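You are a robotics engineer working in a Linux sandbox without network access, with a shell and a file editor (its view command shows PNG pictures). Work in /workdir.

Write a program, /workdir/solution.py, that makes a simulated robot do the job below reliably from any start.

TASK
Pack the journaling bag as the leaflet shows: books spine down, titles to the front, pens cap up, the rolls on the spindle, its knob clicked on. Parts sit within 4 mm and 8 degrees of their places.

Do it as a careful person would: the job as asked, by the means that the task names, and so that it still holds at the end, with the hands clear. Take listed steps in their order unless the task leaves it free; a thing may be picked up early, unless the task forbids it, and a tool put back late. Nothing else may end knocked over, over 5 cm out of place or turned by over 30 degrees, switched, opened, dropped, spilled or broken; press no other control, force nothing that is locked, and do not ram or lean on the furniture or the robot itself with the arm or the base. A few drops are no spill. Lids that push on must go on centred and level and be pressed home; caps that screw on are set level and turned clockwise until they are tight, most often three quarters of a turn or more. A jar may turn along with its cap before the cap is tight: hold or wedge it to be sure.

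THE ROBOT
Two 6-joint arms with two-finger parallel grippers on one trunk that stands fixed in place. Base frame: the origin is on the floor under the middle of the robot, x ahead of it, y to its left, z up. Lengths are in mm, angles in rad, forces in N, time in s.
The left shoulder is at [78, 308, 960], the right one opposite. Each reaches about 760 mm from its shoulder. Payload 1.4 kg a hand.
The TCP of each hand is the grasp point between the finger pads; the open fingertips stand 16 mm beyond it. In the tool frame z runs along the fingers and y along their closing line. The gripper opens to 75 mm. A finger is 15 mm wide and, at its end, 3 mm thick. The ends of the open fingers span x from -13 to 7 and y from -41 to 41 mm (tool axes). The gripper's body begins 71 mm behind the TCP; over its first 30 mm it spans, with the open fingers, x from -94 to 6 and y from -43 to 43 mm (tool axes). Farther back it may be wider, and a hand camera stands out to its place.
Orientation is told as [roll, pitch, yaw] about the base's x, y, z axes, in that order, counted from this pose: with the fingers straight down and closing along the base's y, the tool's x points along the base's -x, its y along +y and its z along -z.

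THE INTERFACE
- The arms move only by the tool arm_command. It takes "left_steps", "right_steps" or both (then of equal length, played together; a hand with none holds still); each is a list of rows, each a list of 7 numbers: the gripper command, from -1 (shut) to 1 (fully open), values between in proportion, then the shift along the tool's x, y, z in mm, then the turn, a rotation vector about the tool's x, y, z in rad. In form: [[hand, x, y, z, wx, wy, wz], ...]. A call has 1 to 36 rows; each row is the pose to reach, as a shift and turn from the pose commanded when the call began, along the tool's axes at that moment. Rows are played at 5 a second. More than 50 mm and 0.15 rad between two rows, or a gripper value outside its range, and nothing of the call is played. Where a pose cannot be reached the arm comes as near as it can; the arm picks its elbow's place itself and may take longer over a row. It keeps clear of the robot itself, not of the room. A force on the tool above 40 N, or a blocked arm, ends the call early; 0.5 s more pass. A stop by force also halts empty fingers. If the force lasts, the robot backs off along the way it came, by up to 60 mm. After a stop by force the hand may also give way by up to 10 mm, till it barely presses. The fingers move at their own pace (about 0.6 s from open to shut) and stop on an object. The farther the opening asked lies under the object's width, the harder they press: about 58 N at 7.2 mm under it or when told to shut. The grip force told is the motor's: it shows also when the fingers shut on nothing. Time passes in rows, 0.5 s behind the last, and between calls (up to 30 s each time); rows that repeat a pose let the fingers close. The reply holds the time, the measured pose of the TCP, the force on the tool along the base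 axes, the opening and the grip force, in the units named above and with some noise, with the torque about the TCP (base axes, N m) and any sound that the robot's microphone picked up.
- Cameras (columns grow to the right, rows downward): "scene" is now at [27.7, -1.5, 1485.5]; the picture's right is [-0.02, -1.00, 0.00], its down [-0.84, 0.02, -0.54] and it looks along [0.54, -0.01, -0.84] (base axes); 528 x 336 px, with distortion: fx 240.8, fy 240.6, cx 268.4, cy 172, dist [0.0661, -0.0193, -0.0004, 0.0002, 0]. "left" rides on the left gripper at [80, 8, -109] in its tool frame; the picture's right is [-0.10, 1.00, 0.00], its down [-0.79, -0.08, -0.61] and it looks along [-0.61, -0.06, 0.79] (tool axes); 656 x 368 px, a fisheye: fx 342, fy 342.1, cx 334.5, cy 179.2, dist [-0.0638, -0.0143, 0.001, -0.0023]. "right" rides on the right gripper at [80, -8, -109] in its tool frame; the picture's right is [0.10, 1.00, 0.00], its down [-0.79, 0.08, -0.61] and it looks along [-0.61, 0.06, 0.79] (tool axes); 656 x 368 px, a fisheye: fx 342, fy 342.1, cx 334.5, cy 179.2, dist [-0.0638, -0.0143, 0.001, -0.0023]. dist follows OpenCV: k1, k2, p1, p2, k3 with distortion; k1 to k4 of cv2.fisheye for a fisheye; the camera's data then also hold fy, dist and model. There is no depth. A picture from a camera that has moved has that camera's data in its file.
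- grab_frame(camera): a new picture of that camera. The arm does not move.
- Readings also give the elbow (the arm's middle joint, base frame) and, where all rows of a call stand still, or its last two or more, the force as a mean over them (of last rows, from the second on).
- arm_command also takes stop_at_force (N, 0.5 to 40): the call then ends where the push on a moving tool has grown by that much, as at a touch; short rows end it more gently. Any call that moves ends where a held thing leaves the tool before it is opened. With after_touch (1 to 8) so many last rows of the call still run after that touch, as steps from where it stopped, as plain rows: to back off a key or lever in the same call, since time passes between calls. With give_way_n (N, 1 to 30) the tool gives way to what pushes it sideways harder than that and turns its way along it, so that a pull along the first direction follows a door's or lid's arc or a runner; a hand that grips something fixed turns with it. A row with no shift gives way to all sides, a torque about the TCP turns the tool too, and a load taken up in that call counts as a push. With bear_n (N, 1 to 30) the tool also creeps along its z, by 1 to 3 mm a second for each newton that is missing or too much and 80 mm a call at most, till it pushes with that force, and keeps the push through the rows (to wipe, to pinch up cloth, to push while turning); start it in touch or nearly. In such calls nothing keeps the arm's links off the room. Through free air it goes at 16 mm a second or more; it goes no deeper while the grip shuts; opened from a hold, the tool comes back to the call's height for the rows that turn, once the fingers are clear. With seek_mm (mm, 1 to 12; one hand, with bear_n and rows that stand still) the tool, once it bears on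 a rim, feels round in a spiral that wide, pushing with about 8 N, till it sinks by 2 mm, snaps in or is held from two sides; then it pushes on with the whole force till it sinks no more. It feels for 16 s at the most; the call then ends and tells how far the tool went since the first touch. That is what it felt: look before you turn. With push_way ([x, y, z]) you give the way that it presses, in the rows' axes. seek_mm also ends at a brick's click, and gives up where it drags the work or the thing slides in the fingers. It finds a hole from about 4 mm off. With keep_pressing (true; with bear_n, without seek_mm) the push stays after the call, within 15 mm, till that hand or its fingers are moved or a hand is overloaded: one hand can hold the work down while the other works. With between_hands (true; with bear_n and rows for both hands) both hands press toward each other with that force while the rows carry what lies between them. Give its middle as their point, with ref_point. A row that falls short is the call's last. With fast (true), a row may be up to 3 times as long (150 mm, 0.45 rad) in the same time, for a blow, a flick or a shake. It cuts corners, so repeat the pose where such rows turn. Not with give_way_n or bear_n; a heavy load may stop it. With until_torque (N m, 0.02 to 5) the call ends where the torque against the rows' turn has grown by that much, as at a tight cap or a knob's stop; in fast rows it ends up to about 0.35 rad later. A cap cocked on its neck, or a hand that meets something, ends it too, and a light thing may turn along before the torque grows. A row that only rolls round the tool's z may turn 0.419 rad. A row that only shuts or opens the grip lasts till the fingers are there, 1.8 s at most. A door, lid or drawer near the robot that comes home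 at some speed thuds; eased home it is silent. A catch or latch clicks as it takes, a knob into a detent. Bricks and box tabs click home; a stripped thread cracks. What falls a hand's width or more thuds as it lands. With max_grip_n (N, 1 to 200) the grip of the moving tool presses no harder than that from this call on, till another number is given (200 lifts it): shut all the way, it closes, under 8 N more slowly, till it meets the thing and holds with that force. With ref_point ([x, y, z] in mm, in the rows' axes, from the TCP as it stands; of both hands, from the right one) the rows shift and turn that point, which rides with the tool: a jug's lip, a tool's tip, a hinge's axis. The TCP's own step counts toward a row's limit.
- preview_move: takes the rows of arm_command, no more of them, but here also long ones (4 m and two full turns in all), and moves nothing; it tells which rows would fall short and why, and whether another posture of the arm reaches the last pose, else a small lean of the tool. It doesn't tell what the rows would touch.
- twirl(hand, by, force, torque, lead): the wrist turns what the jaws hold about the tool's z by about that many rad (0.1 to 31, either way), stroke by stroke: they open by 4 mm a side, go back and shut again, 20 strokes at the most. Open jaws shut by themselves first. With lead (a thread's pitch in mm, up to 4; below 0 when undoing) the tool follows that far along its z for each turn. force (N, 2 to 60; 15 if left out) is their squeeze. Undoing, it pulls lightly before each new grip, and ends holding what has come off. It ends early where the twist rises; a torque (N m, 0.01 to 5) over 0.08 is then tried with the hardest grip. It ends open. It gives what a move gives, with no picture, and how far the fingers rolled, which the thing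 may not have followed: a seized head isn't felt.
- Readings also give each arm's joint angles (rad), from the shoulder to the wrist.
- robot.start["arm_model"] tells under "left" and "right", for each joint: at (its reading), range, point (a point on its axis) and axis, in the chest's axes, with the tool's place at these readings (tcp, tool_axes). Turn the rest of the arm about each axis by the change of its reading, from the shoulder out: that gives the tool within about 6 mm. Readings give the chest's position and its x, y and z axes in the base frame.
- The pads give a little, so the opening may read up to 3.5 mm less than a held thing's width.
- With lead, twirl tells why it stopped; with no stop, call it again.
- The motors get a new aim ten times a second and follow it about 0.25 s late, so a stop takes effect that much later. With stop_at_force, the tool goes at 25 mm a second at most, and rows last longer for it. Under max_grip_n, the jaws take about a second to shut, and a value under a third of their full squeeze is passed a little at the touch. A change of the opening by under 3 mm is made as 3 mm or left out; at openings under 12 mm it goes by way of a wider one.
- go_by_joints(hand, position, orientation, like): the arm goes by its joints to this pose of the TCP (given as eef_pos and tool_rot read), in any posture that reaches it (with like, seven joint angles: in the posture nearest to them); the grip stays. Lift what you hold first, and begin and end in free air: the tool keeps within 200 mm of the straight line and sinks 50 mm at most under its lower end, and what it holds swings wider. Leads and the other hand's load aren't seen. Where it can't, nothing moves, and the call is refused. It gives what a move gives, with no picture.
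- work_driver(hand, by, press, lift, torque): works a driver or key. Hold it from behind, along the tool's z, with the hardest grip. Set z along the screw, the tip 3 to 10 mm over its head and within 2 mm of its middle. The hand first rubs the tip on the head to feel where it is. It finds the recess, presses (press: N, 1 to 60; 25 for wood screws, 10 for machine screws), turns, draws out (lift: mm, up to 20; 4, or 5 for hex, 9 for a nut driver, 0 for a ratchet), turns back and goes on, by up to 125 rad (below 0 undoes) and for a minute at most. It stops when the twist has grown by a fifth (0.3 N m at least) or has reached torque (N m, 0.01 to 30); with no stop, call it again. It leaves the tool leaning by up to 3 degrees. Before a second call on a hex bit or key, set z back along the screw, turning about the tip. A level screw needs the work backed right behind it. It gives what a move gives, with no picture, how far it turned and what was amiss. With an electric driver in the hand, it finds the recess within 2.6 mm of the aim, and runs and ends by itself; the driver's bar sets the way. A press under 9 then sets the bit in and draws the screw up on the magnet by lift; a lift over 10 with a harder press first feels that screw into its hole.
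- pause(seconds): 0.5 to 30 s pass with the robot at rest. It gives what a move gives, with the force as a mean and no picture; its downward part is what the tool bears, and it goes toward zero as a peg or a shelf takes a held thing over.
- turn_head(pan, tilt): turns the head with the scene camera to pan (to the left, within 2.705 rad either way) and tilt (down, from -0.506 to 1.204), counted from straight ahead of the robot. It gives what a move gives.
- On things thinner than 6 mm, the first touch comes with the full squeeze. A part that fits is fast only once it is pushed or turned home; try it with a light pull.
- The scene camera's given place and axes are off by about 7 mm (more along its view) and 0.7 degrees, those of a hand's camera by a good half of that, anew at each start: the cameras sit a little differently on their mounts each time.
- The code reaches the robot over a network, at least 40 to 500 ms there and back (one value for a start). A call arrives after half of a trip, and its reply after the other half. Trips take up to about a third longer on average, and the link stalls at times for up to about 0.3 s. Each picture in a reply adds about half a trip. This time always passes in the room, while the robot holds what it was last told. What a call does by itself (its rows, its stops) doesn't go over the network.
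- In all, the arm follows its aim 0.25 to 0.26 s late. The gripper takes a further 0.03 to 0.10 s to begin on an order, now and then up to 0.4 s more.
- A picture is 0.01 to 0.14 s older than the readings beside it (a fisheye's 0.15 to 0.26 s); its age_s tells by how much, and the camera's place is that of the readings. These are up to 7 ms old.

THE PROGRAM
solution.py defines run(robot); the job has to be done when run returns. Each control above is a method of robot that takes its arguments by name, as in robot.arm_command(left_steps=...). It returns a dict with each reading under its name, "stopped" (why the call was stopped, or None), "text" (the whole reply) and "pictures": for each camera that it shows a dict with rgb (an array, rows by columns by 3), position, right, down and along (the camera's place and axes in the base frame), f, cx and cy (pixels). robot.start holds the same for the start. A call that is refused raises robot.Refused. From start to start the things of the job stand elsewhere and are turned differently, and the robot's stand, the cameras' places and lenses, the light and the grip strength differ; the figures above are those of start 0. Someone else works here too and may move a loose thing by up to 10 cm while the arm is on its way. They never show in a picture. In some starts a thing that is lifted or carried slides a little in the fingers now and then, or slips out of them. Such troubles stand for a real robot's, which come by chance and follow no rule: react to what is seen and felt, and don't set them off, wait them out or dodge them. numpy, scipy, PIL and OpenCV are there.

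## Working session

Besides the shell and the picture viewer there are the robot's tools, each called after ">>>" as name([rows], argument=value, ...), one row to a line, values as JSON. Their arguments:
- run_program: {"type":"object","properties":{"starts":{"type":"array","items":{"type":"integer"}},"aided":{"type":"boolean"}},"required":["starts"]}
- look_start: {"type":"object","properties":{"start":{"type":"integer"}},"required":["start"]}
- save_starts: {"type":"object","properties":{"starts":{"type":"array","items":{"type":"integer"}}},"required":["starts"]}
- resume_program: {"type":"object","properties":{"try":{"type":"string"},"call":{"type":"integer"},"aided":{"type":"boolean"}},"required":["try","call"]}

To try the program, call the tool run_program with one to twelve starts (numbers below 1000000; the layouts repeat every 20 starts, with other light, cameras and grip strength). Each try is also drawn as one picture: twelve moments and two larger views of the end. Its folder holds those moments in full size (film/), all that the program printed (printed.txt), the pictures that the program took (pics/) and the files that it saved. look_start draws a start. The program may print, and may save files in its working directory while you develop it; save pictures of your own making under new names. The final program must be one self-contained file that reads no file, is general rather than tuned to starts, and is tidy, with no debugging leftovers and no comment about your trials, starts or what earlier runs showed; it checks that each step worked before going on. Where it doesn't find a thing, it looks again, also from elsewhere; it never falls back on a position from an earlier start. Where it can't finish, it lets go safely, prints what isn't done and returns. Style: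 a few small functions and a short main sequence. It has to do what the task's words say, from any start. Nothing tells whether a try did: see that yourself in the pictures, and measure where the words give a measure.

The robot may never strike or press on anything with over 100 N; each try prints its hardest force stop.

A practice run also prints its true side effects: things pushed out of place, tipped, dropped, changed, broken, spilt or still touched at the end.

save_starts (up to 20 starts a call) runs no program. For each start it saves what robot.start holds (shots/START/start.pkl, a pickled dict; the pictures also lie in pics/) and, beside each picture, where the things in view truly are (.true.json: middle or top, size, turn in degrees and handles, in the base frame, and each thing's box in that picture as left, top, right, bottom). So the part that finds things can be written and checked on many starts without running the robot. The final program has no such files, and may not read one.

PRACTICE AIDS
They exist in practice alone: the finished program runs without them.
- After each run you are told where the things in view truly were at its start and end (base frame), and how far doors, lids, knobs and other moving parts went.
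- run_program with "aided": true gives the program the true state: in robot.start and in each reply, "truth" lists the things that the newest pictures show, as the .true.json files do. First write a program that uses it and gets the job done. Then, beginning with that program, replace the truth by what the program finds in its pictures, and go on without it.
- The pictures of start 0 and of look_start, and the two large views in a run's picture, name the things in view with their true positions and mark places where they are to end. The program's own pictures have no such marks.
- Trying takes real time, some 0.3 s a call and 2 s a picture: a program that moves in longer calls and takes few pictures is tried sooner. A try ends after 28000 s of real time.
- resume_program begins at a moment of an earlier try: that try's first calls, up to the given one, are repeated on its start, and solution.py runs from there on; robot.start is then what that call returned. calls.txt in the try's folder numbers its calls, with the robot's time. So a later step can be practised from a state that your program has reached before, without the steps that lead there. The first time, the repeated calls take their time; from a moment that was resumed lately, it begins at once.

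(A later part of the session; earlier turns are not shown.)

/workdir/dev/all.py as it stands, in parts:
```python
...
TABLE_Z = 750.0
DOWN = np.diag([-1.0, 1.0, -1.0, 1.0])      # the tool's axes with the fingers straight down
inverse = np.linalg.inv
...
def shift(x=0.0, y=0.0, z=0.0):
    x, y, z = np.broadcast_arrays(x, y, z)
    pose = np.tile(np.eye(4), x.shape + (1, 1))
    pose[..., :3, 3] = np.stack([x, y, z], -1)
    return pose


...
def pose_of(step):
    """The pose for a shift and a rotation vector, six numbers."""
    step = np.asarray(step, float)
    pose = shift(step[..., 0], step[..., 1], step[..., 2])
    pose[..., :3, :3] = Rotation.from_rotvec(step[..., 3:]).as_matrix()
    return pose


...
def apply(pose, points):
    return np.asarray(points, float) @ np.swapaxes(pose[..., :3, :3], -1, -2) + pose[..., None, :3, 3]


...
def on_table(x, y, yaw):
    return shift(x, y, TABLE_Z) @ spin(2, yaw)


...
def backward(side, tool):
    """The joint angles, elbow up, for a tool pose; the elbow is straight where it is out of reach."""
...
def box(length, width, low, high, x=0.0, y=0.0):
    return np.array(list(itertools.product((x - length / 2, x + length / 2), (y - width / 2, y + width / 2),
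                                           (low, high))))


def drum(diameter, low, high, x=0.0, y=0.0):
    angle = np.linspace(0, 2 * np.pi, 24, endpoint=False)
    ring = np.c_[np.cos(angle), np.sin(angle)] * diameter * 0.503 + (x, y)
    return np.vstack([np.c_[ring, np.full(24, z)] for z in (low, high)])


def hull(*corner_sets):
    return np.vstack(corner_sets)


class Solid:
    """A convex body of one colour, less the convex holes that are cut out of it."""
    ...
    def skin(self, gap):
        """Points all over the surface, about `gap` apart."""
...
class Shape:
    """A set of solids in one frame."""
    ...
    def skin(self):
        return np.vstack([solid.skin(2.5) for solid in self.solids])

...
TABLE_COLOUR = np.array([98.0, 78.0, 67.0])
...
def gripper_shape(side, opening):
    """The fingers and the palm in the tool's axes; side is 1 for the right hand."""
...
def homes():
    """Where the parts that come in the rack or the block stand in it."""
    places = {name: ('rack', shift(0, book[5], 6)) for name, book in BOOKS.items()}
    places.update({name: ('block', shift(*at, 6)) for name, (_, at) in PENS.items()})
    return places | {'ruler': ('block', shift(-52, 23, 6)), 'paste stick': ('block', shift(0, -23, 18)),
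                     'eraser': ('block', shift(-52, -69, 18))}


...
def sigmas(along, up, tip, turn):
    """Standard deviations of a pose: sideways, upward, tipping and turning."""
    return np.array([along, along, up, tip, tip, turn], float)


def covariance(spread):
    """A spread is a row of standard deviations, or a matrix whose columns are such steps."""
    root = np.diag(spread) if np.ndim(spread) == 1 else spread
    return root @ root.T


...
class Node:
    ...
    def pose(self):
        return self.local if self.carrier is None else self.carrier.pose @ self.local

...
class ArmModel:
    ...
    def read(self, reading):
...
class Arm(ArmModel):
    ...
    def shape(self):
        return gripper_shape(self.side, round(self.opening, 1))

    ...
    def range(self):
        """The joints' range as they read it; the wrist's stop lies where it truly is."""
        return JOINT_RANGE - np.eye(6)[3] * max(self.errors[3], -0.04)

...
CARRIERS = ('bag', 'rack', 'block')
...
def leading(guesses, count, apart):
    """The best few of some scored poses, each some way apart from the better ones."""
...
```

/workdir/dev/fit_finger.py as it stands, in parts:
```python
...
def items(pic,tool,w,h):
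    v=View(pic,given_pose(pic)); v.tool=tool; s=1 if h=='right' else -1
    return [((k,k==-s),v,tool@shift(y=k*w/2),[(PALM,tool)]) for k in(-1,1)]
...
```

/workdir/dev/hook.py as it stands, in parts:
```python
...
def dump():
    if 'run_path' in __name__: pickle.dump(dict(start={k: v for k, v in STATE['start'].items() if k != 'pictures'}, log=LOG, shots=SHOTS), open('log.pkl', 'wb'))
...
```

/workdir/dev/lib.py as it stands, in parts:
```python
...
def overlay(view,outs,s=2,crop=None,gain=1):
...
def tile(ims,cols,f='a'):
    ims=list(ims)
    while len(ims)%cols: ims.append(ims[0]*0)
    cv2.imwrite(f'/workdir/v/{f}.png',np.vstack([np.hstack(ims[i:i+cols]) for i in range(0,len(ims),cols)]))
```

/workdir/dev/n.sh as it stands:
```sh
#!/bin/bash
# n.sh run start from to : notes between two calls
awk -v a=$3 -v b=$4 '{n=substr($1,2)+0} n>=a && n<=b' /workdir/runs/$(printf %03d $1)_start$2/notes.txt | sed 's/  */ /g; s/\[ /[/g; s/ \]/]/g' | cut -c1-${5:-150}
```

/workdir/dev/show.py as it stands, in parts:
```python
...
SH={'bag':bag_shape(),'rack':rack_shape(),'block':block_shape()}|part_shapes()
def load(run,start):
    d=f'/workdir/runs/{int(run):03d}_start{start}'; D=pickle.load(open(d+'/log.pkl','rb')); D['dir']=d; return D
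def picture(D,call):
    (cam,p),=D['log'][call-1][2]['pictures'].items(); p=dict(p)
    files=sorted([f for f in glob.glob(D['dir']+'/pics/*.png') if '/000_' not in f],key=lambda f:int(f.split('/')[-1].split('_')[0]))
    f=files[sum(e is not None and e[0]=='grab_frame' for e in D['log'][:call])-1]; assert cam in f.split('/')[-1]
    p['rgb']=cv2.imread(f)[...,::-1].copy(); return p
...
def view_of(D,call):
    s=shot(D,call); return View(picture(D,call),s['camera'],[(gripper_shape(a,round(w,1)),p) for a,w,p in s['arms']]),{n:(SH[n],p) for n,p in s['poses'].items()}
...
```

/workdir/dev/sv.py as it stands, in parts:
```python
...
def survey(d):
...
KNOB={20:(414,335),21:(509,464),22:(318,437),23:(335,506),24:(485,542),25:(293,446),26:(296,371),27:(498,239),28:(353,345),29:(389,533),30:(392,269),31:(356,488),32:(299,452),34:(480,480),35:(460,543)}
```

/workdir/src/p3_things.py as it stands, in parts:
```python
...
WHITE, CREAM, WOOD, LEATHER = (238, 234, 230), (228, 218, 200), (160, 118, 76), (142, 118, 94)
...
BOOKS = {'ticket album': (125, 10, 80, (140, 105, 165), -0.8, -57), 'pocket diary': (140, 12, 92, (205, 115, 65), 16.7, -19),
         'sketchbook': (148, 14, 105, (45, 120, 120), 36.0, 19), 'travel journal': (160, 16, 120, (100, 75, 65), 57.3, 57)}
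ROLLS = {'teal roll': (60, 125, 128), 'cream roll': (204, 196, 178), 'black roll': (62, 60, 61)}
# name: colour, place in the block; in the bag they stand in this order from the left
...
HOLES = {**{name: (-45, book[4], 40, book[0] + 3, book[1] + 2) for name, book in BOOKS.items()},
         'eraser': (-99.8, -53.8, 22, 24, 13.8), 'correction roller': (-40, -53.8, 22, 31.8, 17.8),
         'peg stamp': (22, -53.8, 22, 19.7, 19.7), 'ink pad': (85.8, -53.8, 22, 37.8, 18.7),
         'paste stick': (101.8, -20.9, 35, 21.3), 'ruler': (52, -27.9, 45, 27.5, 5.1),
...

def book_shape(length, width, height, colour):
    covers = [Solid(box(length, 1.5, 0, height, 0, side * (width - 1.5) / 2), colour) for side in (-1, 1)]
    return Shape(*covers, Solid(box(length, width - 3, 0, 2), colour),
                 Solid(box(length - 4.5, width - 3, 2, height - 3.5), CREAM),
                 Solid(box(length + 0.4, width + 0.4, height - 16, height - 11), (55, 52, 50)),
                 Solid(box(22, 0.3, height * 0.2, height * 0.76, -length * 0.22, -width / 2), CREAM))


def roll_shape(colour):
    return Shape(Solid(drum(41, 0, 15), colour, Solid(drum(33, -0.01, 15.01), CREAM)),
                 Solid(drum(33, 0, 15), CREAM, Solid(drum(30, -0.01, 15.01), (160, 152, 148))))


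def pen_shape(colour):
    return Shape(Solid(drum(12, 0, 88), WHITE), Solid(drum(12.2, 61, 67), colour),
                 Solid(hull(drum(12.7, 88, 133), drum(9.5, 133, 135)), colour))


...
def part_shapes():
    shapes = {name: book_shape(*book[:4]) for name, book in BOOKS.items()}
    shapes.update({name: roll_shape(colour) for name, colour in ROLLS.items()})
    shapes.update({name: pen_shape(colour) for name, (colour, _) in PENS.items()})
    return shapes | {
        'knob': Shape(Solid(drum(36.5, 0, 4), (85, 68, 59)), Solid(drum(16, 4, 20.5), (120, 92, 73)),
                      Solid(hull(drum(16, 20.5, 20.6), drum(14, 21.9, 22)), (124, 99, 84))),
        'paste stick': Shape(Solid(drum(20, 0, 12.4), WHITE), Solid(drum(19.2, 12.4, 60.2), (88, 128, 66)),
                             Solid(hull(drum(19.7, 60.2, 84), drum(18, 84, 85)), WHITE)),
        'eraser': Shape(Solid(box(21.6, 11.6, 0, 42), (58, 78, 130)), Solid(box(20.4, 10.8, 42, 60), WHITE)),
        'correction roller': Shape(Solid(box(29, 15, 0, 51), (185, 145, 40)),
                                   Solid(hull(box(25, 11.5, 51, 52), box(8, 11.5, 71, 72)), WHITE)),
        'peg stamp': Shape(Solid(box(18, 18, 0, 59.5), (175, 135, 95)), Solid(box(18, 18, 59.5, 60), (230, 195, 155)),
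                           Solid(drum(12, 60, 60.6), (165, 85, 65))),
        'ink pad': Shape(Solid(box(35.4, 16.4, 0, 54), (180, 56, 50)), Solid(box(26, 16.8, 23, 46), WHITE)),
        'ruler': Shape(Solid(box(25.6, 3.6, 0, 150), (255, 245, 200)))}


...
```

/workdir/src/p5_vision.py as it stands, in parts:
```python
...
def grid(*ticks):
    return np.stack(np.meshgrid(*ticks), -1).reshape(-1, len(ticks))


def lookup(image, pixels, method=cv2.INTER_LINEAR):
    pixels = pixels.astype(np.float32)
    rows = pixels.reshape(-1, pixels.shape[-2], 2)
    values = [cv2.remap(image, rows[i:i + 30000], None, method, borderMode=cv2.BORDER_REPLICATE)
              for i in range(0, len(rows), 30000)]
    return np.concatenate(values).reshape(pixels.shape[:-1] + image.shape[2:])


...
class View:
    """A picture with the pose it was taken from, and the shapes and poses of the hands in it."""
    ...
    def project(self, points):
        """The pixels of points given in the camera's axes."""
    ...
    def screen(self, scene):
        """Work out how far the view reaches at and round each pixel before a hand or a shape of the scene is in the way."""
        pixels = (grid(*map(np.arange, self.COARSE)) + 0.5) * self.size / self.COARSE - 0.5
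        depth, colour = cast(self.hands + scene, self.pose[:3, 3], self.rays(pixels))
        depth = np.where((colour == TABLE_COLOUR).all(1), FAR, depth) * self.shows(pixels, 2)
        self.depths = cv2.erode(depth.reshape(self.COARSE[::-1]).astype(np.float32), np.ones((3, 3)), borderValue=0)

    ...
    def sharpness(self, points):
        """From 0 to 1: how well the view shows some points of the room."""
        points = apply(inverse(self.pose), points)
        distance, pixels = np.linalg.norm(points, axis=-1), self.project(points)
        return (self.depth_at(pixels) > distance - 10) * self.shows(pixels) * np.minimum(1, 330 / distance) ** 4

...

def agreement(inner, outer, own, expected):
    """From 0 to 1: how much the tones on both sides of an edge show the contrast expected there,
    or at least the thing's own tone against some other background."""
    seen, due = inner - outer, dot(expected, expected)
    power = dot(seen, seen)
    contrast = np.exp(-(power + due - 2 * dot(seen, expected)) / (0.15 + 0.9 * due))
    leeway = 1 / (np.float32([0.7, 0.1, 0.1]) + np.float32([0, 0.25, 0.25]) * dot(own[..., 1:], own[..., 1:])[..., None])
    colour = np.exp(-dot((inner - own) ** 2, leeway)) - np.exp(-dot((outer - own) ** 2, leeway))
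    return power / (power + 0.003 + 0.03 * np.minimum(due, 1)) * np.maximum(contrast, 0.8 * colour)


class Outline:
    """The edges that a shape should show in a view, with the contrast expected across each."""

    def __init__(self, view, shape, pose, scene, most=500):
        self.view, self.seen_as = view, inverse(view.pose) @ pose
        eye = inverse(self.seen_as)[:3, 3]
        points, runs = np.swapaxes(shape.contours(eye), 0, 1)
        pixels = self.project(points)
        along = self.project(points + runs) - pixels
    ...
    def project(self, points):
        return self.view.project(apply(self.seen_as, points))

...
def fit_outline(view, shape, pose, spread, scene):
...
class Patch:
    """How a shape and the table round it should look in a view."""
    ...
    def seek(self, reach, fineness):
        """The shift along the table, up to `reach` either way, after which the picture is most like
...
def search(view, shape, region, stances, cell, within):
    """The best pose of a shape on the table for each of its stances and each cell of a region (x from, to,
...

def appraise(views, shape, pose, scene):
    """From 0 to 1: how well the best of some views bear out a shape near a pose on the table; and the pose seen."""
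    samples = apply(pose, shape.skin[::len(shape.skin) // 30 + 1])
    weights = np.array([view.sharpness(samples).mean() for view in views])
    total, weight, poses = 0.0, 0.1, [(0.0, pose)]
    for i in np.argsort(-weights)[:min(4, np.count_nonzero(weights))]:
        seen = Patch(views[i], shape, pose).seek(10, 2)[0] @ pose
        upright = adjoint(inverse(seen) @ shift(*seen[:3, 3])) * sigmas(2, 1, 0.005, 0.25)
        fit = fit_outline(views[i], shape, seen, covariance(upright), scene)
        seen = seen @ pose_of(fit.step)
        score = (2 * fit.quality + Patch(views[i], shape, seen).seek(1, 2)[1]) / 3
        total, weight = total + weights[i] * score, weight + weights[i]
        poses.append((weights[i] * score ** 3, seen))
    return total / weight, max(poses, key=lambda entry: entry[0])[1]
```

```bash
cd /workdir/dev; export OMP_NUM_THREADS=1 OPENBLAS_NUM_THREADS=1
python - <<'E'
p='/workdir/src/p3_things.py'; s=open(p).read()
a=s.index("def book_shape"); b=s.index("def pen_shape")
s=s[:a]+'''def book_shape(length, width, height, colour):
    covers = [Solid(box(length, 1, 0, height, 0, side * (width - 1.6) / 2), colour) for side in (-1, 1)]
    pages = [Solid(box(length - 4.5, width - 2.6, low, high), CREAM) for low, high in ((2, height - 3.3), (height - 3.3, height - 3))]
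    return Shape(*covers, *pages, Solid(box(length, width - 2.6, 0, 2), colour),
                 Solid(box(length + 0.4, width, height - 16, height - 11), (55, 52, 50)),
                 Solid(box(22, 0.3, height * 0.2, height * 0.76, -length * 0.22, 0.3 - width / 2), CREAM))


def roll_shape(colour):
    core = colour if sum(colour) > 400 else (190, 182, 170)
    return Shape(Solid(drum(41.2, 0, 14.7), colour, Solid(drum(33, -0.01, 14.71), core)),
                 Solid(drum(33, 0, 14.7), core, Solid(drum(30, -0.01, 14.71), (170, 162, 156))))


'''+s[b:]
open(p,'w').write(s)
E
cat > s15.py <<'E'
# separation of true and false fits
from pf import *
import collections
mode=sys.argv[1]
if mode!='0':
    src=open('/workdir/src/p5_vision.py').read(); src=src[src.index('def agreement'):src.index('class Outline')]
    exec(src.replace('np.maximum(contrast, 0.8 * colour)',f'np.maximum(np.maximum(contrast, 0.8 * colour), {mode} * power / (power + 0.05))'),lib.__dict__)
rng=np.random.default_rng(0); R=collections.defaultdict(lambda:([],[]))
for kind,names in dict(bag=['bag'],rack=['rack','block'],book=list(BOOKS),teal=['teal roll','black roll'],cream=['cream roll'],small=['peg stamp','ink pad','correction roller'],knob=['knob']).items():
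    C=[]
    for st in (33,36,37,43,38):
        D=load(16,st); C+=[(D,s['call'],n) for s in D['shots'] for n in names if n in s['fits'] and s['fits'][n][1]>150 and (st!=38 or s['call']<124)]
    for i in rng.permutation(len(C))[:45]:
        D,c,n=C[i]; v,sc=view_of(D,c); pose=sc[n][1]; rest=[x for k,x in sc.items() if k!=n]
        R[kind][0].append(fit_outline(v,SH[n],pose,covariance(sigmas(.7,.5,.005,.005)),rest).quality)
        for k in range(2):
            a=rng.uniform(0,6.3); r=rng.uniform(25,70); f=fit_outline(v,SH[n],shift(r*np.cos(a),r*np.sin(a))@pose,covariance(sigmas(5,.5,.005,.03)),rest)
            if f.length>150: R[kind][1].append(f.quality)
    print(mode,kind,len(R[kind][0]),'true',np.percentile(R[kind][0],[0,5,25,50]),'false',np.percentile(R[kind][1],[50,75,95,100]),flush=True)
E
(timeout 570 python s15.py 0 > /tmp/a.txt 2>&1 & timeout 570 python s15.py 0.45 > /tmp/b.txt 2>&1; wait); cat /tmp/a.txt /tmp/b.txt
```

```text
0 bag 45 true [0.26 0.51 0.55 0.59] false [0.18 0.37 0.55 0.66]
0 rack 45 true [0.28 0.34 0.43 0.51] false [0.2  0.32 0.5  0.52]
0 book 45 true [0.34 0.37 0.46 0.49] false [0.19 0.3  0.5  0.6 ]
0 teal 45 true [0.46 0.52 0.57 0.63] false [0.12 0.16 0.6  0.71]
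0 cream 26 true [0.32 0.32 0.41 0.52] false [0.15 0.18 0.59 0.7 ]
0 small 45 true [0.4  0.44 0.5  0.58] false [0.11 0.16 0.6  0.66]
0 knob 3 true [0.29 0.31 0.39 0.49] false [0.14 0.16 0.19 0.19]
0.45 bag 45 true [0.31 0.52 0.56 0.6 ] false [0.21 0.38 0.55 0.67]
0.45 rack 45 true [0.34 0.35 0.43 0.51] false [0.22 0.34 0.51 0.53]
0.45 book 45 true [0.35 0.36 0.47 0.5 ] false [0.22 0.33 0.5  0.63]
0.45 teal 45 true [0.48 0.55 0.59 0.64] false [0.13 0.18 0.6  0.72]
0.45 cream 26 true [0.35 0.36 0.45 0.53] false [0.16 0.21 0.61 0.7 ]
0.45 small 45 true [0.39 0.44 0.51 0.58] false [0.14 0.18 0.6  0.67]
0.45 knob 3 true [0.37 0.38 0.43 0.5 ] false [0.14 0.16 0.19 0.2 ]
```

```bash
cd /workdir/dev; export OMP_NUM_THREADS=1 OPENBLAS_NUM_THREADS=1
python - <<'E'
p='/workdir/src/p5_vision.py'; s=open(p).read()
s=s.replace('''    """From 0 to 1: how much the tones on both sides of an edge show the contrast expected there,
    or at least the thing's own tone against some other background."""''','''    """From 0 to 1: how much the tones on both sides of an edge show the contrast expected there,
    or the thing's own tone against some other background, or at least some contrast."""''')
s=s.replace("    return power / (power + 0.003 + 0.03 * np.minimum(due, 1)) * np.maximum(contrast, 0.8 * colour)",
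"    like = np.maximum(np.maximum(contrast, 0.8 * colour), 0.45 * power / (power + 0.05))\n    return like * power / (power + 0.003 + 0.03 * np.minimum(due, 1))")
open(p,'w').write(s)
E
cat > s16.py <<'E'
from show import *
K={33:None,36:(268,528),37:None,38:None,40:(414,335),43:(335,506)}
ims=[]
for st in K:
    D=load(16,st); end=int([l for l in open(D['dir']+'/notes.txt') if '=====' in l][0].split(']')[0][1:])
    views=[]
    for s in D['shots'][2:]:
        if s['call']<=end:
            v,sc=view_of(D,s['call']); v.screen([x for k,x in sc.items() if k in CARRIERS or k in homes()]); views.append(v)
    # top-down mosaic of the left part of the table
    G=grid(np.arange(600,140,-1.),np.arange(640,220,-1.),[TABLE_Z+4]); G=G[:,[1,0,2]]; G=grid(np.arange(600,140,-1.),np.arange(640,220,-1.),[TABLE_Z+4]); G=np.c_[G[:,1],G[:,0],G[:,2]].reshape(420,460,3)
    best=np.zeros(G.shape[:2]); im=np.zeros(G.shape,np.float32); tot=best.copy()
    for v in views:
        w=v.sharpness(G); c=lookup(v.picture['rgb'],v.project(apply(inverse(v.pose),G))); im[w>best]=c[w>best]; best=np.maximum(best,w); tot+=w
    im=np.clip(im[...,::-1]*1.5,0,255).astype(np.uint8).copy(); im[(tot<.3)&((np.indices(tot.shape).sum(0)%8)==0)]=(255,0,0)
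    cv2.putText(im,str(st),(4,16),0,.55,(0,255,255),1); ims.append(im)
tile(ims,3)
E
python s16.py; for s in 33 37 38 40 43 36; do echo == $s $(./n.sh 16 $s 0 70 | grep -E "appraise . 2[0-9]" | cut -c1-48 | sed 's/appraise//; s/^\[[0-9]*\]//'); done
```

```text
== 33 1 21 0.29 [325.3 464.5]
== 37 1 21 0.35 [290.6 479.8]
== 38 1 22 0.61 [549.6 480.9]
== 40
== 43 1 21 0.33 [339.5 501.9]
== 36 1 22 0.62 [308.1 420.9]
```

View /workdir/v/a.png

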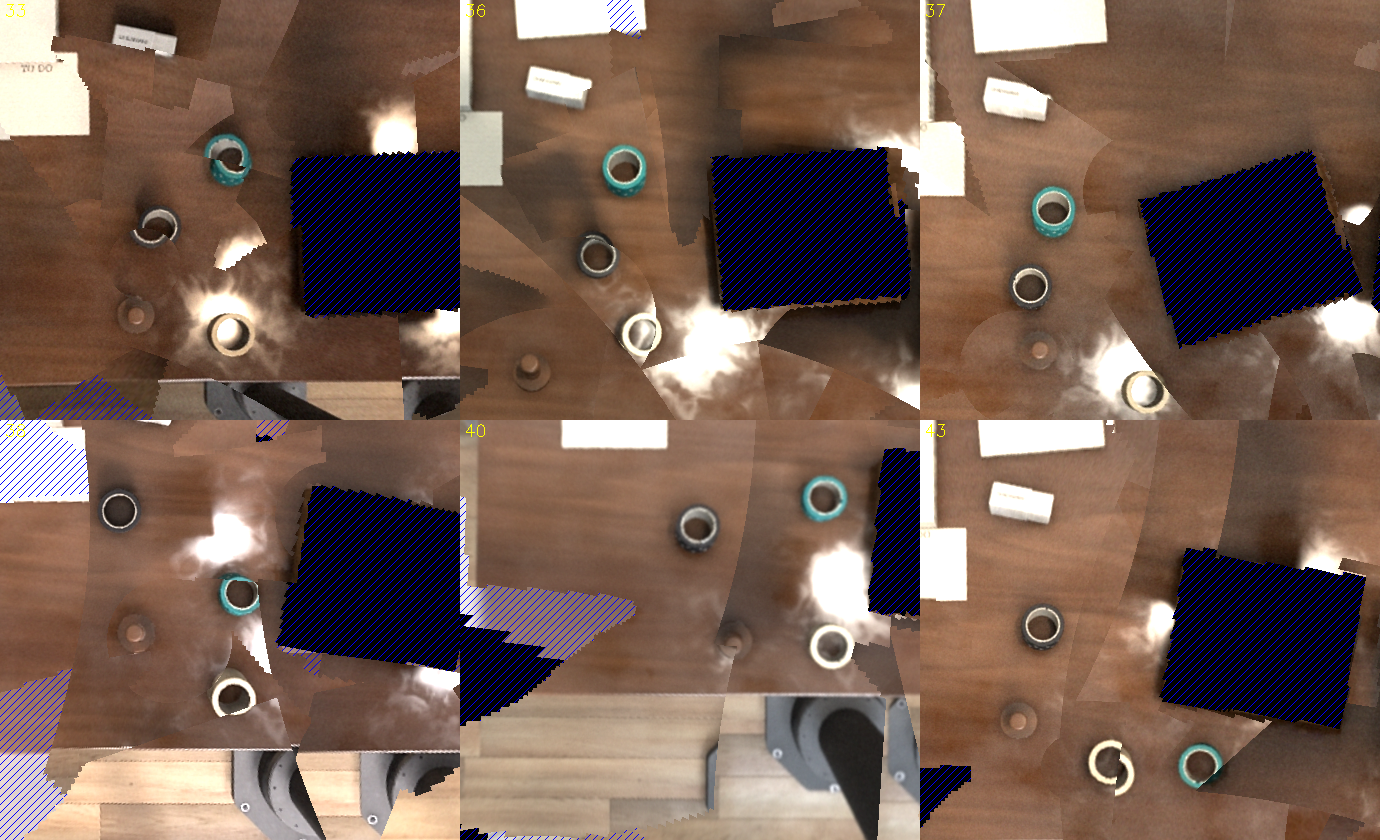

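```bash
cd /workdir/dev; export OMP_NUM_THREADS=1 OPENBLAS_NUM_THREADS=1
cat > s17.py <<'E'
# collect knob views
from show import *
import sv
K16={33:(325,464.5),36:(268,528),37:(290.6,480),38:(427,465),40:(420,326),43:(339.5,502)}
sets=[]
for st,at in K16.items():
    D=load(16,st); end=int([l for l in open(D['dir']+'/notes.txt') if '=====' in l][0].split(']')[0][1:]); views=[]
    for s in D['shots'][2:]:
        if s['call']<=end:
            v,sc=view_of(D,s['call']); scene=[x for k,x in sc.items() if k in CARRIERS or k in homes()]; v.screen(scene); views.append(v)
    sets.append((st,at,views,{k:x[1] for k,x in sc.items() if k in CARRIERS or k in homes()}))
for d in sv.DIRS:
    V,T,D=sv.survey(d); n=int(d[-2:]); views=[]
    for s,p in V[2:]:
        v=View(p,s['camera'],[(gripper_shape(a,round(w,1)),q) for a,w,q in s['arms']]); v.screen([(SH[k],q) for k,q in s['poses'].items()]); views.append(v)
    sets.append((n,sv.KNOB[n],views,s['poses']))
out=[]; ims=[]
for st,at,views,poses in sets:
    views=[v for v in views if v.pose[1,3]>50]
    w=np.array([v.sharpness(apply(on_table(*at,0),SH['knob'].skin[::20])).mean() for v in views])
    for v in views: v.hands=[]; 
    out.append((st,at,views,poses,w))
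    for i in np.argsort(-w)[:2]:
        v=views[i]; c=v.project(apply(inverse(v.pose),[(*at,TABLE_Z+8)]))[0]
        im=np.ascontiguousarray(overlay(v,[],2,(c,70),1.5)); cv2.putText(im,f'{st} {w[i]:.1f}',(2,12),0,.4,(0,255,255),1); ims.append(im)
pickle.dump(out,open('/tmp/knob.pkl','wb')); tile(ims,11)
E
python s17.py
```

```text
(no output)
```

View /workdir/v/a.png

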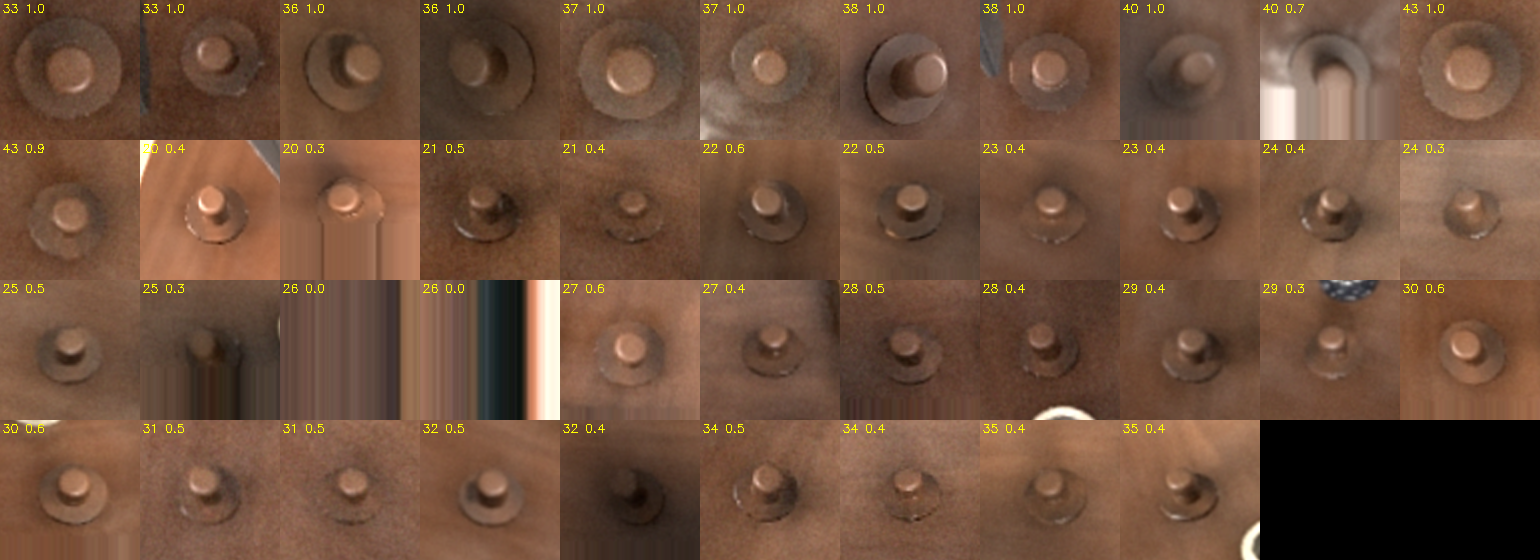

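```bash
cd /workdir/dev; export OMP_NUM_THREADS=1 OPENBLAS_NUM_THREADS=1
cat > s18.py <<'E'
from pf import *
S=pickle.load(open('/tmp/knob.pkl','rb'))
def make(p):
    T=TABLE_COLOUR; g=np.array([1,1.02,1.03])
    return Shape(Solid(drum(p['D'], 0, p['h']-.3), T*p['ds']/.58),Solid(drum(p['D'], p['h']-.3, p['h']), T*p['dt']*g), Solid(drum(p['d'], p['h'], p['H']-1.5), T*p['bs']/.58*(1,.97,.92)),
        Solid(hull(drum(p['d'], p['H']-1.5, p['H']-1.4), drum(p['d']-2, p['H']-.1, p['H'])), T*p['bt']))
C=[]
p=dict(D=36.5,h=4,ds=.6,dt=1.1,d=16,H=22,bs=.65,bt=1.35)
sh=make(p)
for st,at,views,poses,w in S:
    for i in np.argsort(-w)[:2]:
        if w[i]>.3:
            pose=on_table(*at,0); pose=Patch(views[i],sh,pose).seek(12,3)[0]@pose; C.append([views[i],pose])
def sc(shape,upd=False):
    Q=[]
    for c in C:
        lib.RANDOM=np.random.default_rng(1); f=fit_outline(c[0],shape,c[1],covariance(sigmas(1,.7,.005,0)),[]); q=c[1]@pose_of(f.step)
        Q.append((f.quality,Patch(c[0],shape,q).seek(1,2)[1]))
        if upd: c[1]=q
    return np.array(Q)
print(len(C),sc(SH['knob']).mean(0),sc(sh,True).mean(0))
best=sc(sh).mean()
for r in range(2):
  for k,stp in dict(dt=.08,bs=.08,bt=.1,ds=.1,D=.6,d=.5,h=.6,H=.8).items():
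    for sg in (1,-1):
        moved=False
        while True:
            q={**p,k:round(p[k]+sg*stp,3)}; s=sc(make(q)).mean()
            if s>best+.002: best,p,moved=s,q,True
            else: break
        if moved: break
  Q=sc(make(p),True); best=sc(make(p)).mean(); print(p,Q.mean(0),np.percentile(Q,[5,25],axis=0).ravel(),flush=True)
E
timeout 560 python s18.py
```

```text
38 [0.47 0.39] [0.46 0.4 ]
{'D': 36.5, 'h': 3.4, 'ds': 0.7, 'dt': 0.94, 'd': 15.5, 'H': 22, 'bs': 0.65, 'bt': 1.45} [0.54 0.46] [0.24 0.28 0.5  0.4 ]
{'D': 35.9, 'h': 3.4, 'ds': 0.7, 'dt': 0.94, 'd': 15.5, 'H': 22, 'bs': 0.73, 'bt': 1.45} [0.56 0.46] [0.27 0.27 0.54 0.41]
```

```bash
cd /workdir/dev; export OMP_NUM_THREADS=1 OPENBLAS_NUM_THREADS=1
cat > s19.py <<'E'
from pf import *
S=pickle.load(open('/tmp/knob.pkl','rb'))
def make(p):
    T=TABLE_COLOUR; g=np.array([1,1.02,1.03])
    ring=[Solid(drum(p['R'],-.5,0),T*p['sh'])] if p.get('R') else []
    return Shape(*ring,Solid(drum(p['D'], 0, p['h']-.3), T*p['ds']/.58),Solid(drum(p['D'], p['h']-.3, p['h']), T*p['dt']*g), Solid(drum(p['d'], p['h'], p['H']-1.5), T*p['bs']/.58*(1,.97,.92)),
        Solid(hull(drum(p['d'], p['H']-1.5, p['H']-1.4), drum(p['d']-2, p['H']-.1, p['H'])), T*p['bt']))
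p=dict(D=36,h=3.5,ds=.65,dt=1.0,d=15.6,H=22,bs=.68,bt=1.45)
shape={'old':SH['knob'],'a':make(p),'b':make({**p,'dt':1.13}),'c':make({**p,'R':44,'sh':.86})}[sys.argv[1]]
out=[]
for st,at,views,poses,w in S:
    if w.max()<.1: continue
    g=sum((search(v,shape,(180,780,100,650),np.eye(4)[None],100,520) for v in views),[])
    L=leading(g,14,20); A=[appraise(views,shape,q,[]) for q in L]
    tr=[i for i,(s,q) in enumerate(A) if np.linalg.norm(q[:2,3]-at)<16]
    fs=max(s for i,(s,q) in enumerate(A) if i not in tr)
    out.append(f"{st}:{tr[0]}/{A[tr[0]][0]:.2f}/{fs:.2f}" if tr else f'{st}:--/{fs:.2f}')
print(sys.argv[1],' '.join(out))
E
(python s19.py old; python s19.py a) > /tmp/a.txt 2>&1 & (python s19.py b; python s19.py c) > /tmp/b.txt 2>&1; wait; cat /tmp/a.txt /tmp/b.txt
```

```text
old 33:0/0.34/0.25 36:1/0.44/0.25 37:0/0.36/0.30 38:0/0.42/0.26 40:1/0.38/0.21 43:0/0.40/0.27 20:7/0.43/0.24 21:0/0.43/0.32 22:0/0.47/0.22 23:0/0.43/0.24 24:1/0.39/0.25 25:0/0.46/0.24 27:0/0.52/0.26 28:0/0.49/0.27 29:9/0.37/0.24 30:6/0.44/0.22 31:0/0.50/0.24 32:0/0.46/0.25 34:1/0.44/0.21 35:0/0.43/0.25
a 33:0/0.48/0.30 36:0/0.50/0.28 37:0/0.54/0.35 38:0/0.48/0.31 40:0/0.41/0.19 43:0/0.55/0.25 20:1/0.45/0.22 21:0/0.45/0.28 22:0/0.58/0.24 23:0/0.49/0.27 24:2/0.35/0.26 25:0/0.50/0.27 27:0/0.55/0.25 28:0/0.57/0.26 29:0/0.40/0.28 30:0/0.56/0.19 31:0/0.51/0.24 32:0/0.53/0.26 34:1/0.40/0.30 35:0/0.40/0.31
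b 33:0/0.43/0.29 36:0/0.47/0.25 37:0/0.48/0.33 38:0/0.46/0.29 40:0/0.41/0.18 43:0/0.50/0.24 20:0/0.41/0.22 21:0/0.36/0.28 22:0/0.45/0.22 23:1/0.40/0.23 24:3/0.24/0.25 25:0/0.44/0.28 27:1/0.43/0.24 28:0/0.47/0.23 29:2/0.37/0.23 30:0/0.50/0.23 31:0/0.42/0.26 32:0/0.46/0.26 34:1/0.30/0.29 35:0/0.32/0.26
c 33:0/0.40/0.30 36:1/0.43/0.22 37:0/0.43/0.31 38:0/0.41/0.27 40:0/0.37/0.19 43:0/0.46/0.22 20:0/0.38/0.21 21:0/0.39/0.26 22:0/0.45/0.21 23:0/0.40/0.23 24:1/0.29/0.23 25:0/0.41/0.22 27:0/0.43/0.24 28:0/0.45/0.23 29:0/0.38/0.24 30:1/0.47/0.20 31:0/0.43/0.24 32:0/0.42/0.23 34:1/0.31/0.29 35:0/0.37/0.23
```

```bash
cd /workdir/dev; export OMP_NUM_THREADS=1 OPENBLAS_NUM_THREADS=1
python - <<'E'
p='/workdir/src/p3_things.py'; s=open(p).read()
a=s.index("        'knob': Shape("); b=s.index("        'paste stick': Shape(")
s=s[:a]+'''        'knob': Shape(Solid(drum(36, 0, 3.2), (110, 87, 75)), Solid(drum(36, 3.2, 3.5), (98, 80, 69)), Solid(drum(15.6, 3.5, 20.5), (115, 89, 72)),
                      Solid(hull(drum(15.6, 20.5, 20.6), drum(13.6, 21.9, 22)), (142, 113, 97))),
'''+s[b:]
open(p,'w').write(s)
E
cat > t.py <<'E'
# t.py run start from to : commanded against read joints
from lib import *
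D=pickle.load(open(f'/workdir/runs/{int(sys.argv[1]):03d}_start{sys.argv[2]}/log.pkl','rb'))
def rd(r,a):
    p=shift(*r[a+'_eef_pos']); p[:3,:3]=Rotation.from_euler('xyz',r[a+'_tool_rot']).as_matrix(); return p@DOWN
cmd={a:rd(D['start'],a) for a in ('left','right')}
for i,e in enumerate(D['log'],1):
    if e is None or e[0]!='arm_command': continue
    w,k,r=e; a='left' if 'left_steps' in k else 'right'; s=1 if a=='right' else -1
    rows=cmd[a]@pose_of(np.array(k[a+'_steps'])[:,1:]); cmd[a]=rows[-1]; q=backward(s,rows); got=backward(s,rd(r,a))
    lag=(q[-1]-got)*1e3
    if int(sys.argv[3])<=i<=int(sys.argv[4]): print(i,a[0],len(rows),'cmd',q[-1],'lag',lag.round().astype(int),'pos',np.round(r[a+'_eef_pos']).astype(int),'d',(cmd[a]-rd(r,a))[:3,3].round().astype(int),'F',np.round(r[a+'_force']).astype(int))
    if r['stopped']: cmd[a]=rd(r,a)
E
python t.py 16 40 192 214 | sed 's/  */ /g'; python t.py 16 38 139 145| sed 's/  */ /g';  python t.py 16 38 190 194| sed 's/  */ /g'; ./n.sh 16 38 181 217 | head -30
```

```text
192 l 7 cmd [ 0.12 1.2 0.47 1.35 0.41 -1.58] lag [ 0 -28 7 -5 -13 -1] pos [576 101 897] d [ 1 -1 15] F [-1 0 -3]
194 l 15 cmd [ 0.47 1.01 0.63 0.4 0.57 -0.69] lag [ 5 -32 4 -35 -4 -7] pos [ 579 -98 1007] d [-1 -4 24] F [ 2 -1 -1]
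196 l 8 cmd [ 0.45 1.02 0.47 0.53 0.54 -0.66] lag [ -2 -15 0 -37 -22 8] pos [ 574 -92 1054] d [-1 -1 16] F [-1 1 -3]
197 l 33 cmd [-1. -0.33 1.65 1.4 1.63 -0.05] lag [ -6 -12 -1 4 9 6] pos [ 169 488 1089] d [-3 -1 2] F [ 0 -1 -2]
200 r 34 cmd [ 0.59 0.58 1.15 1.21 1.87 -1.34] lag [ 4 8 -2 -7 11 -8] pos [ 482 -125 986] d [ 2 2 -2] F [-1 -1 0]
202 r 34 cmd [-1.01 -0.17 1.67 1.33 1.58 0.05] lag [-7 -7 8 6 -6 6] pos [ 194 -511 1057] d [-2 3 -1] F [ 1 -1 0]
203 l 32 cmd [ 0.46 1.05 0.53 0.53 0.6 -0.67] lag [ 7 -11 10 -49 -27 -3] pos [ 583 -83 1010] d [-2 -8 12] F [-5 2 -3]
205 l 8 cmd [ 0.44 0.98 0.49 0.6 0.59 -0.65] lag [ -2 -24 25 -54 -27 7] pos [ 575 -76 1054] d [-1 -2 14] F [-1 0 -2]
206 l 32 cmd [-1. -0.34 1.67 1.4 1.62 -0.05] lag [ 0 -13 -1 7 15 6] pos [ 168 486 1086] d [-4 -2 2] F [1 1 0]
209 r 34 cmd [ 0.59 0.58 1.15 1.21 1.88 -1.34] lag [ 4 4 1 -10 8 -13] pos [ 482 -127 984] d [ 2 2 -1] F [ 0 -1 0]
211 r 34 cmd [-1.01 -0.18 1.67 1.33 1.58 0.04] lag [-6 -7 7 3 -5 6] pos [ 192 -510 1056] d [-2 2 0] F [ 1 -1 1]
212 l 32 cmd [ 0.46 1.04 0.55 0.52 0.6 -0.67] lag [ 6 -22 22 -50 -23 -5] pos [ 582 -86 1007] d [-2 -6 13] F [ 1 -1 -2]
213 l 7 cmd [ 0.45 0.99 0.49 0.59 0.61 -0.64] lag [ 2 -43 82 -80 -18 11] pos [ 577 -78 1055] d [-1 -3 7] F [-2 1 -3]
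214 l 5 cmd [ 0.46 1.04 0.57 0.52 0.6 -0.67] lag [ 8 -14 10 -40 -24 -3] pos [ 581 -85 1001] d [-3 -7 12] F [-5 2 -4]
139 l 7 cmd [0.35 1.15 0.52 1.33 1.27 1.96] lag [ -1 -28 11 -32 -22 4] pos [548 31 870] d [ 6 -5 15] F [-2 0 -3]
140 l 3 cmd [0.35 1.15 0.52 1.33 1.27 1.96] lag [ 0 -29 19 -21 -15 5] pos [552 29 873] d [ 2 -3 12] F [ 3 -2 -1]
141 l 8 cmd [0.34 1.07 0.49 1.38 1.26 1.96] lag [ -5 -11 9 -8 -12 -2] pos [552 27 933] d [1 1 5] F [ 2 -1 1]
142 l 10 cmd [0.34 0.9 0.56 1.32 1.23 1.96] lag [ -3 -16 -1 -6 -10 -1] pos [ 553 26 1002] d [ 1 0 10] F [ 2 -1 1]
143 l 31 cmd [-0.38 0.58 1.83 0.51 0.76 -1.3 ] lag [ -3 -13 7 -8 -11 -5] pos [474 368 819] d [1 0 5] F [1 0 0]
144 l 10 cmd [-0.38 0.45 1.7 0.72 0.75 -1.3 ] lag [ -1 -14 -13 7 -9 2] pos [481 370 889] d [ 3 0 10] F [0 0 0]
145 l 6 cmd [-0.38 0.61 1.83 0.51 0.77 -1.3 ] lag [ 1 12 8 -5 9 2] pos [475 367 818] d [-3 0 -7] F [0 0 1]
190 l 22 cmd [-0.9 0.93 0.79 1.35 1.05 1.76] lag [ -5 13 -4 -1 -11 7] pos [467 619 947] d [ 0 2 -4] F [-1 -1 0]
192 l 30 cmd [-0.31 1. 0.63 1.37 1.99 -0.25] lag [ 6 11 -9 3 11 -2] pos [493 520 925] d [ 1 -1 -2] F [-7 -1 -2]
193 l 29 cmd [ 0.15 1.32 0.72 1.17 2.66 -1.85] lag [ -1 47 48 -34 -14 -7] pos [612 383 889] d [ -8 1 -38] F [-1 -1 7]
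194 l 11 cmd [ 0.15 1.26 0.48 1.42 2.67 -1.83] lag [ -3 29 -63 44 2 6] pos [611 384 947] d [0 1 1] F [-2 1 0]
[181] look l bag:0.49/1048/0.3 block:0.49/227/0.9 cream :0.53/274/0.9
[181] PACKED cream roll [0.4 0.7 0.2] [0.3 -0.1]
[181] ===== black roll
[181] PLAN black roll left 2.2 w41 [-2.8 -4.9 16.7] [0.4 0.6 -0.7] bag [85. 32.]
[183] look l black :0.55/578/1.0
[185] look l black :0.30/503/0.8
[185] MISHAP the black roll is not where it was
[186] slide 60 [0.9 0.3 59.] [0.2 -0.6 -1.]
[188] look l rack:0.07>0.10/377/6.6
[191] look l rack:0.04>0.06/89/7.9
[193] MISHAP the left arm is held up
[194] slide 60 [-0.6 0.3 58.6] [-2. 0.9 0.]
[196] look l rack:0.08>0.08/401/10.4
[198] look l rack:0.10>0.12/203/5.5
[198] appraise 2 22 0.56 [550.5 479.]
[198] found black roll [550.5 479.] -21.0
[198] PLAN black roll left 2.2 w41 [-0. -5.7 16.7] [0. 0.7 -0.7] bag [85. 32.]
[200] look l black :0.54/575/1.3
[202] look l black :0.30/485/0.6
[202] MISHAP the black roll is not where it was
[203] slide 60 [0.7 -0.1 60.1] [-0.5 1.1 -0.3]
[205] look l rack:0.07>0.09/372/11.1
[208] look l rack:0.03>0.06/86/6.9
[211] look l 
[211] appraise 3 22 0.61 [550.5 479.1]
[211] found black roll [550.5 479.1] 1.0
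[211] PLAN black roll left 2.2 w41 [-2.8 -4.9 16.7] [0.4 0.6 -0.7] bag [85. 32.]
[214] look l black :0.56/575/1.2
[216] look l black :0.28/489/1.2
[216] MISHAP the black roll is not where it was
```

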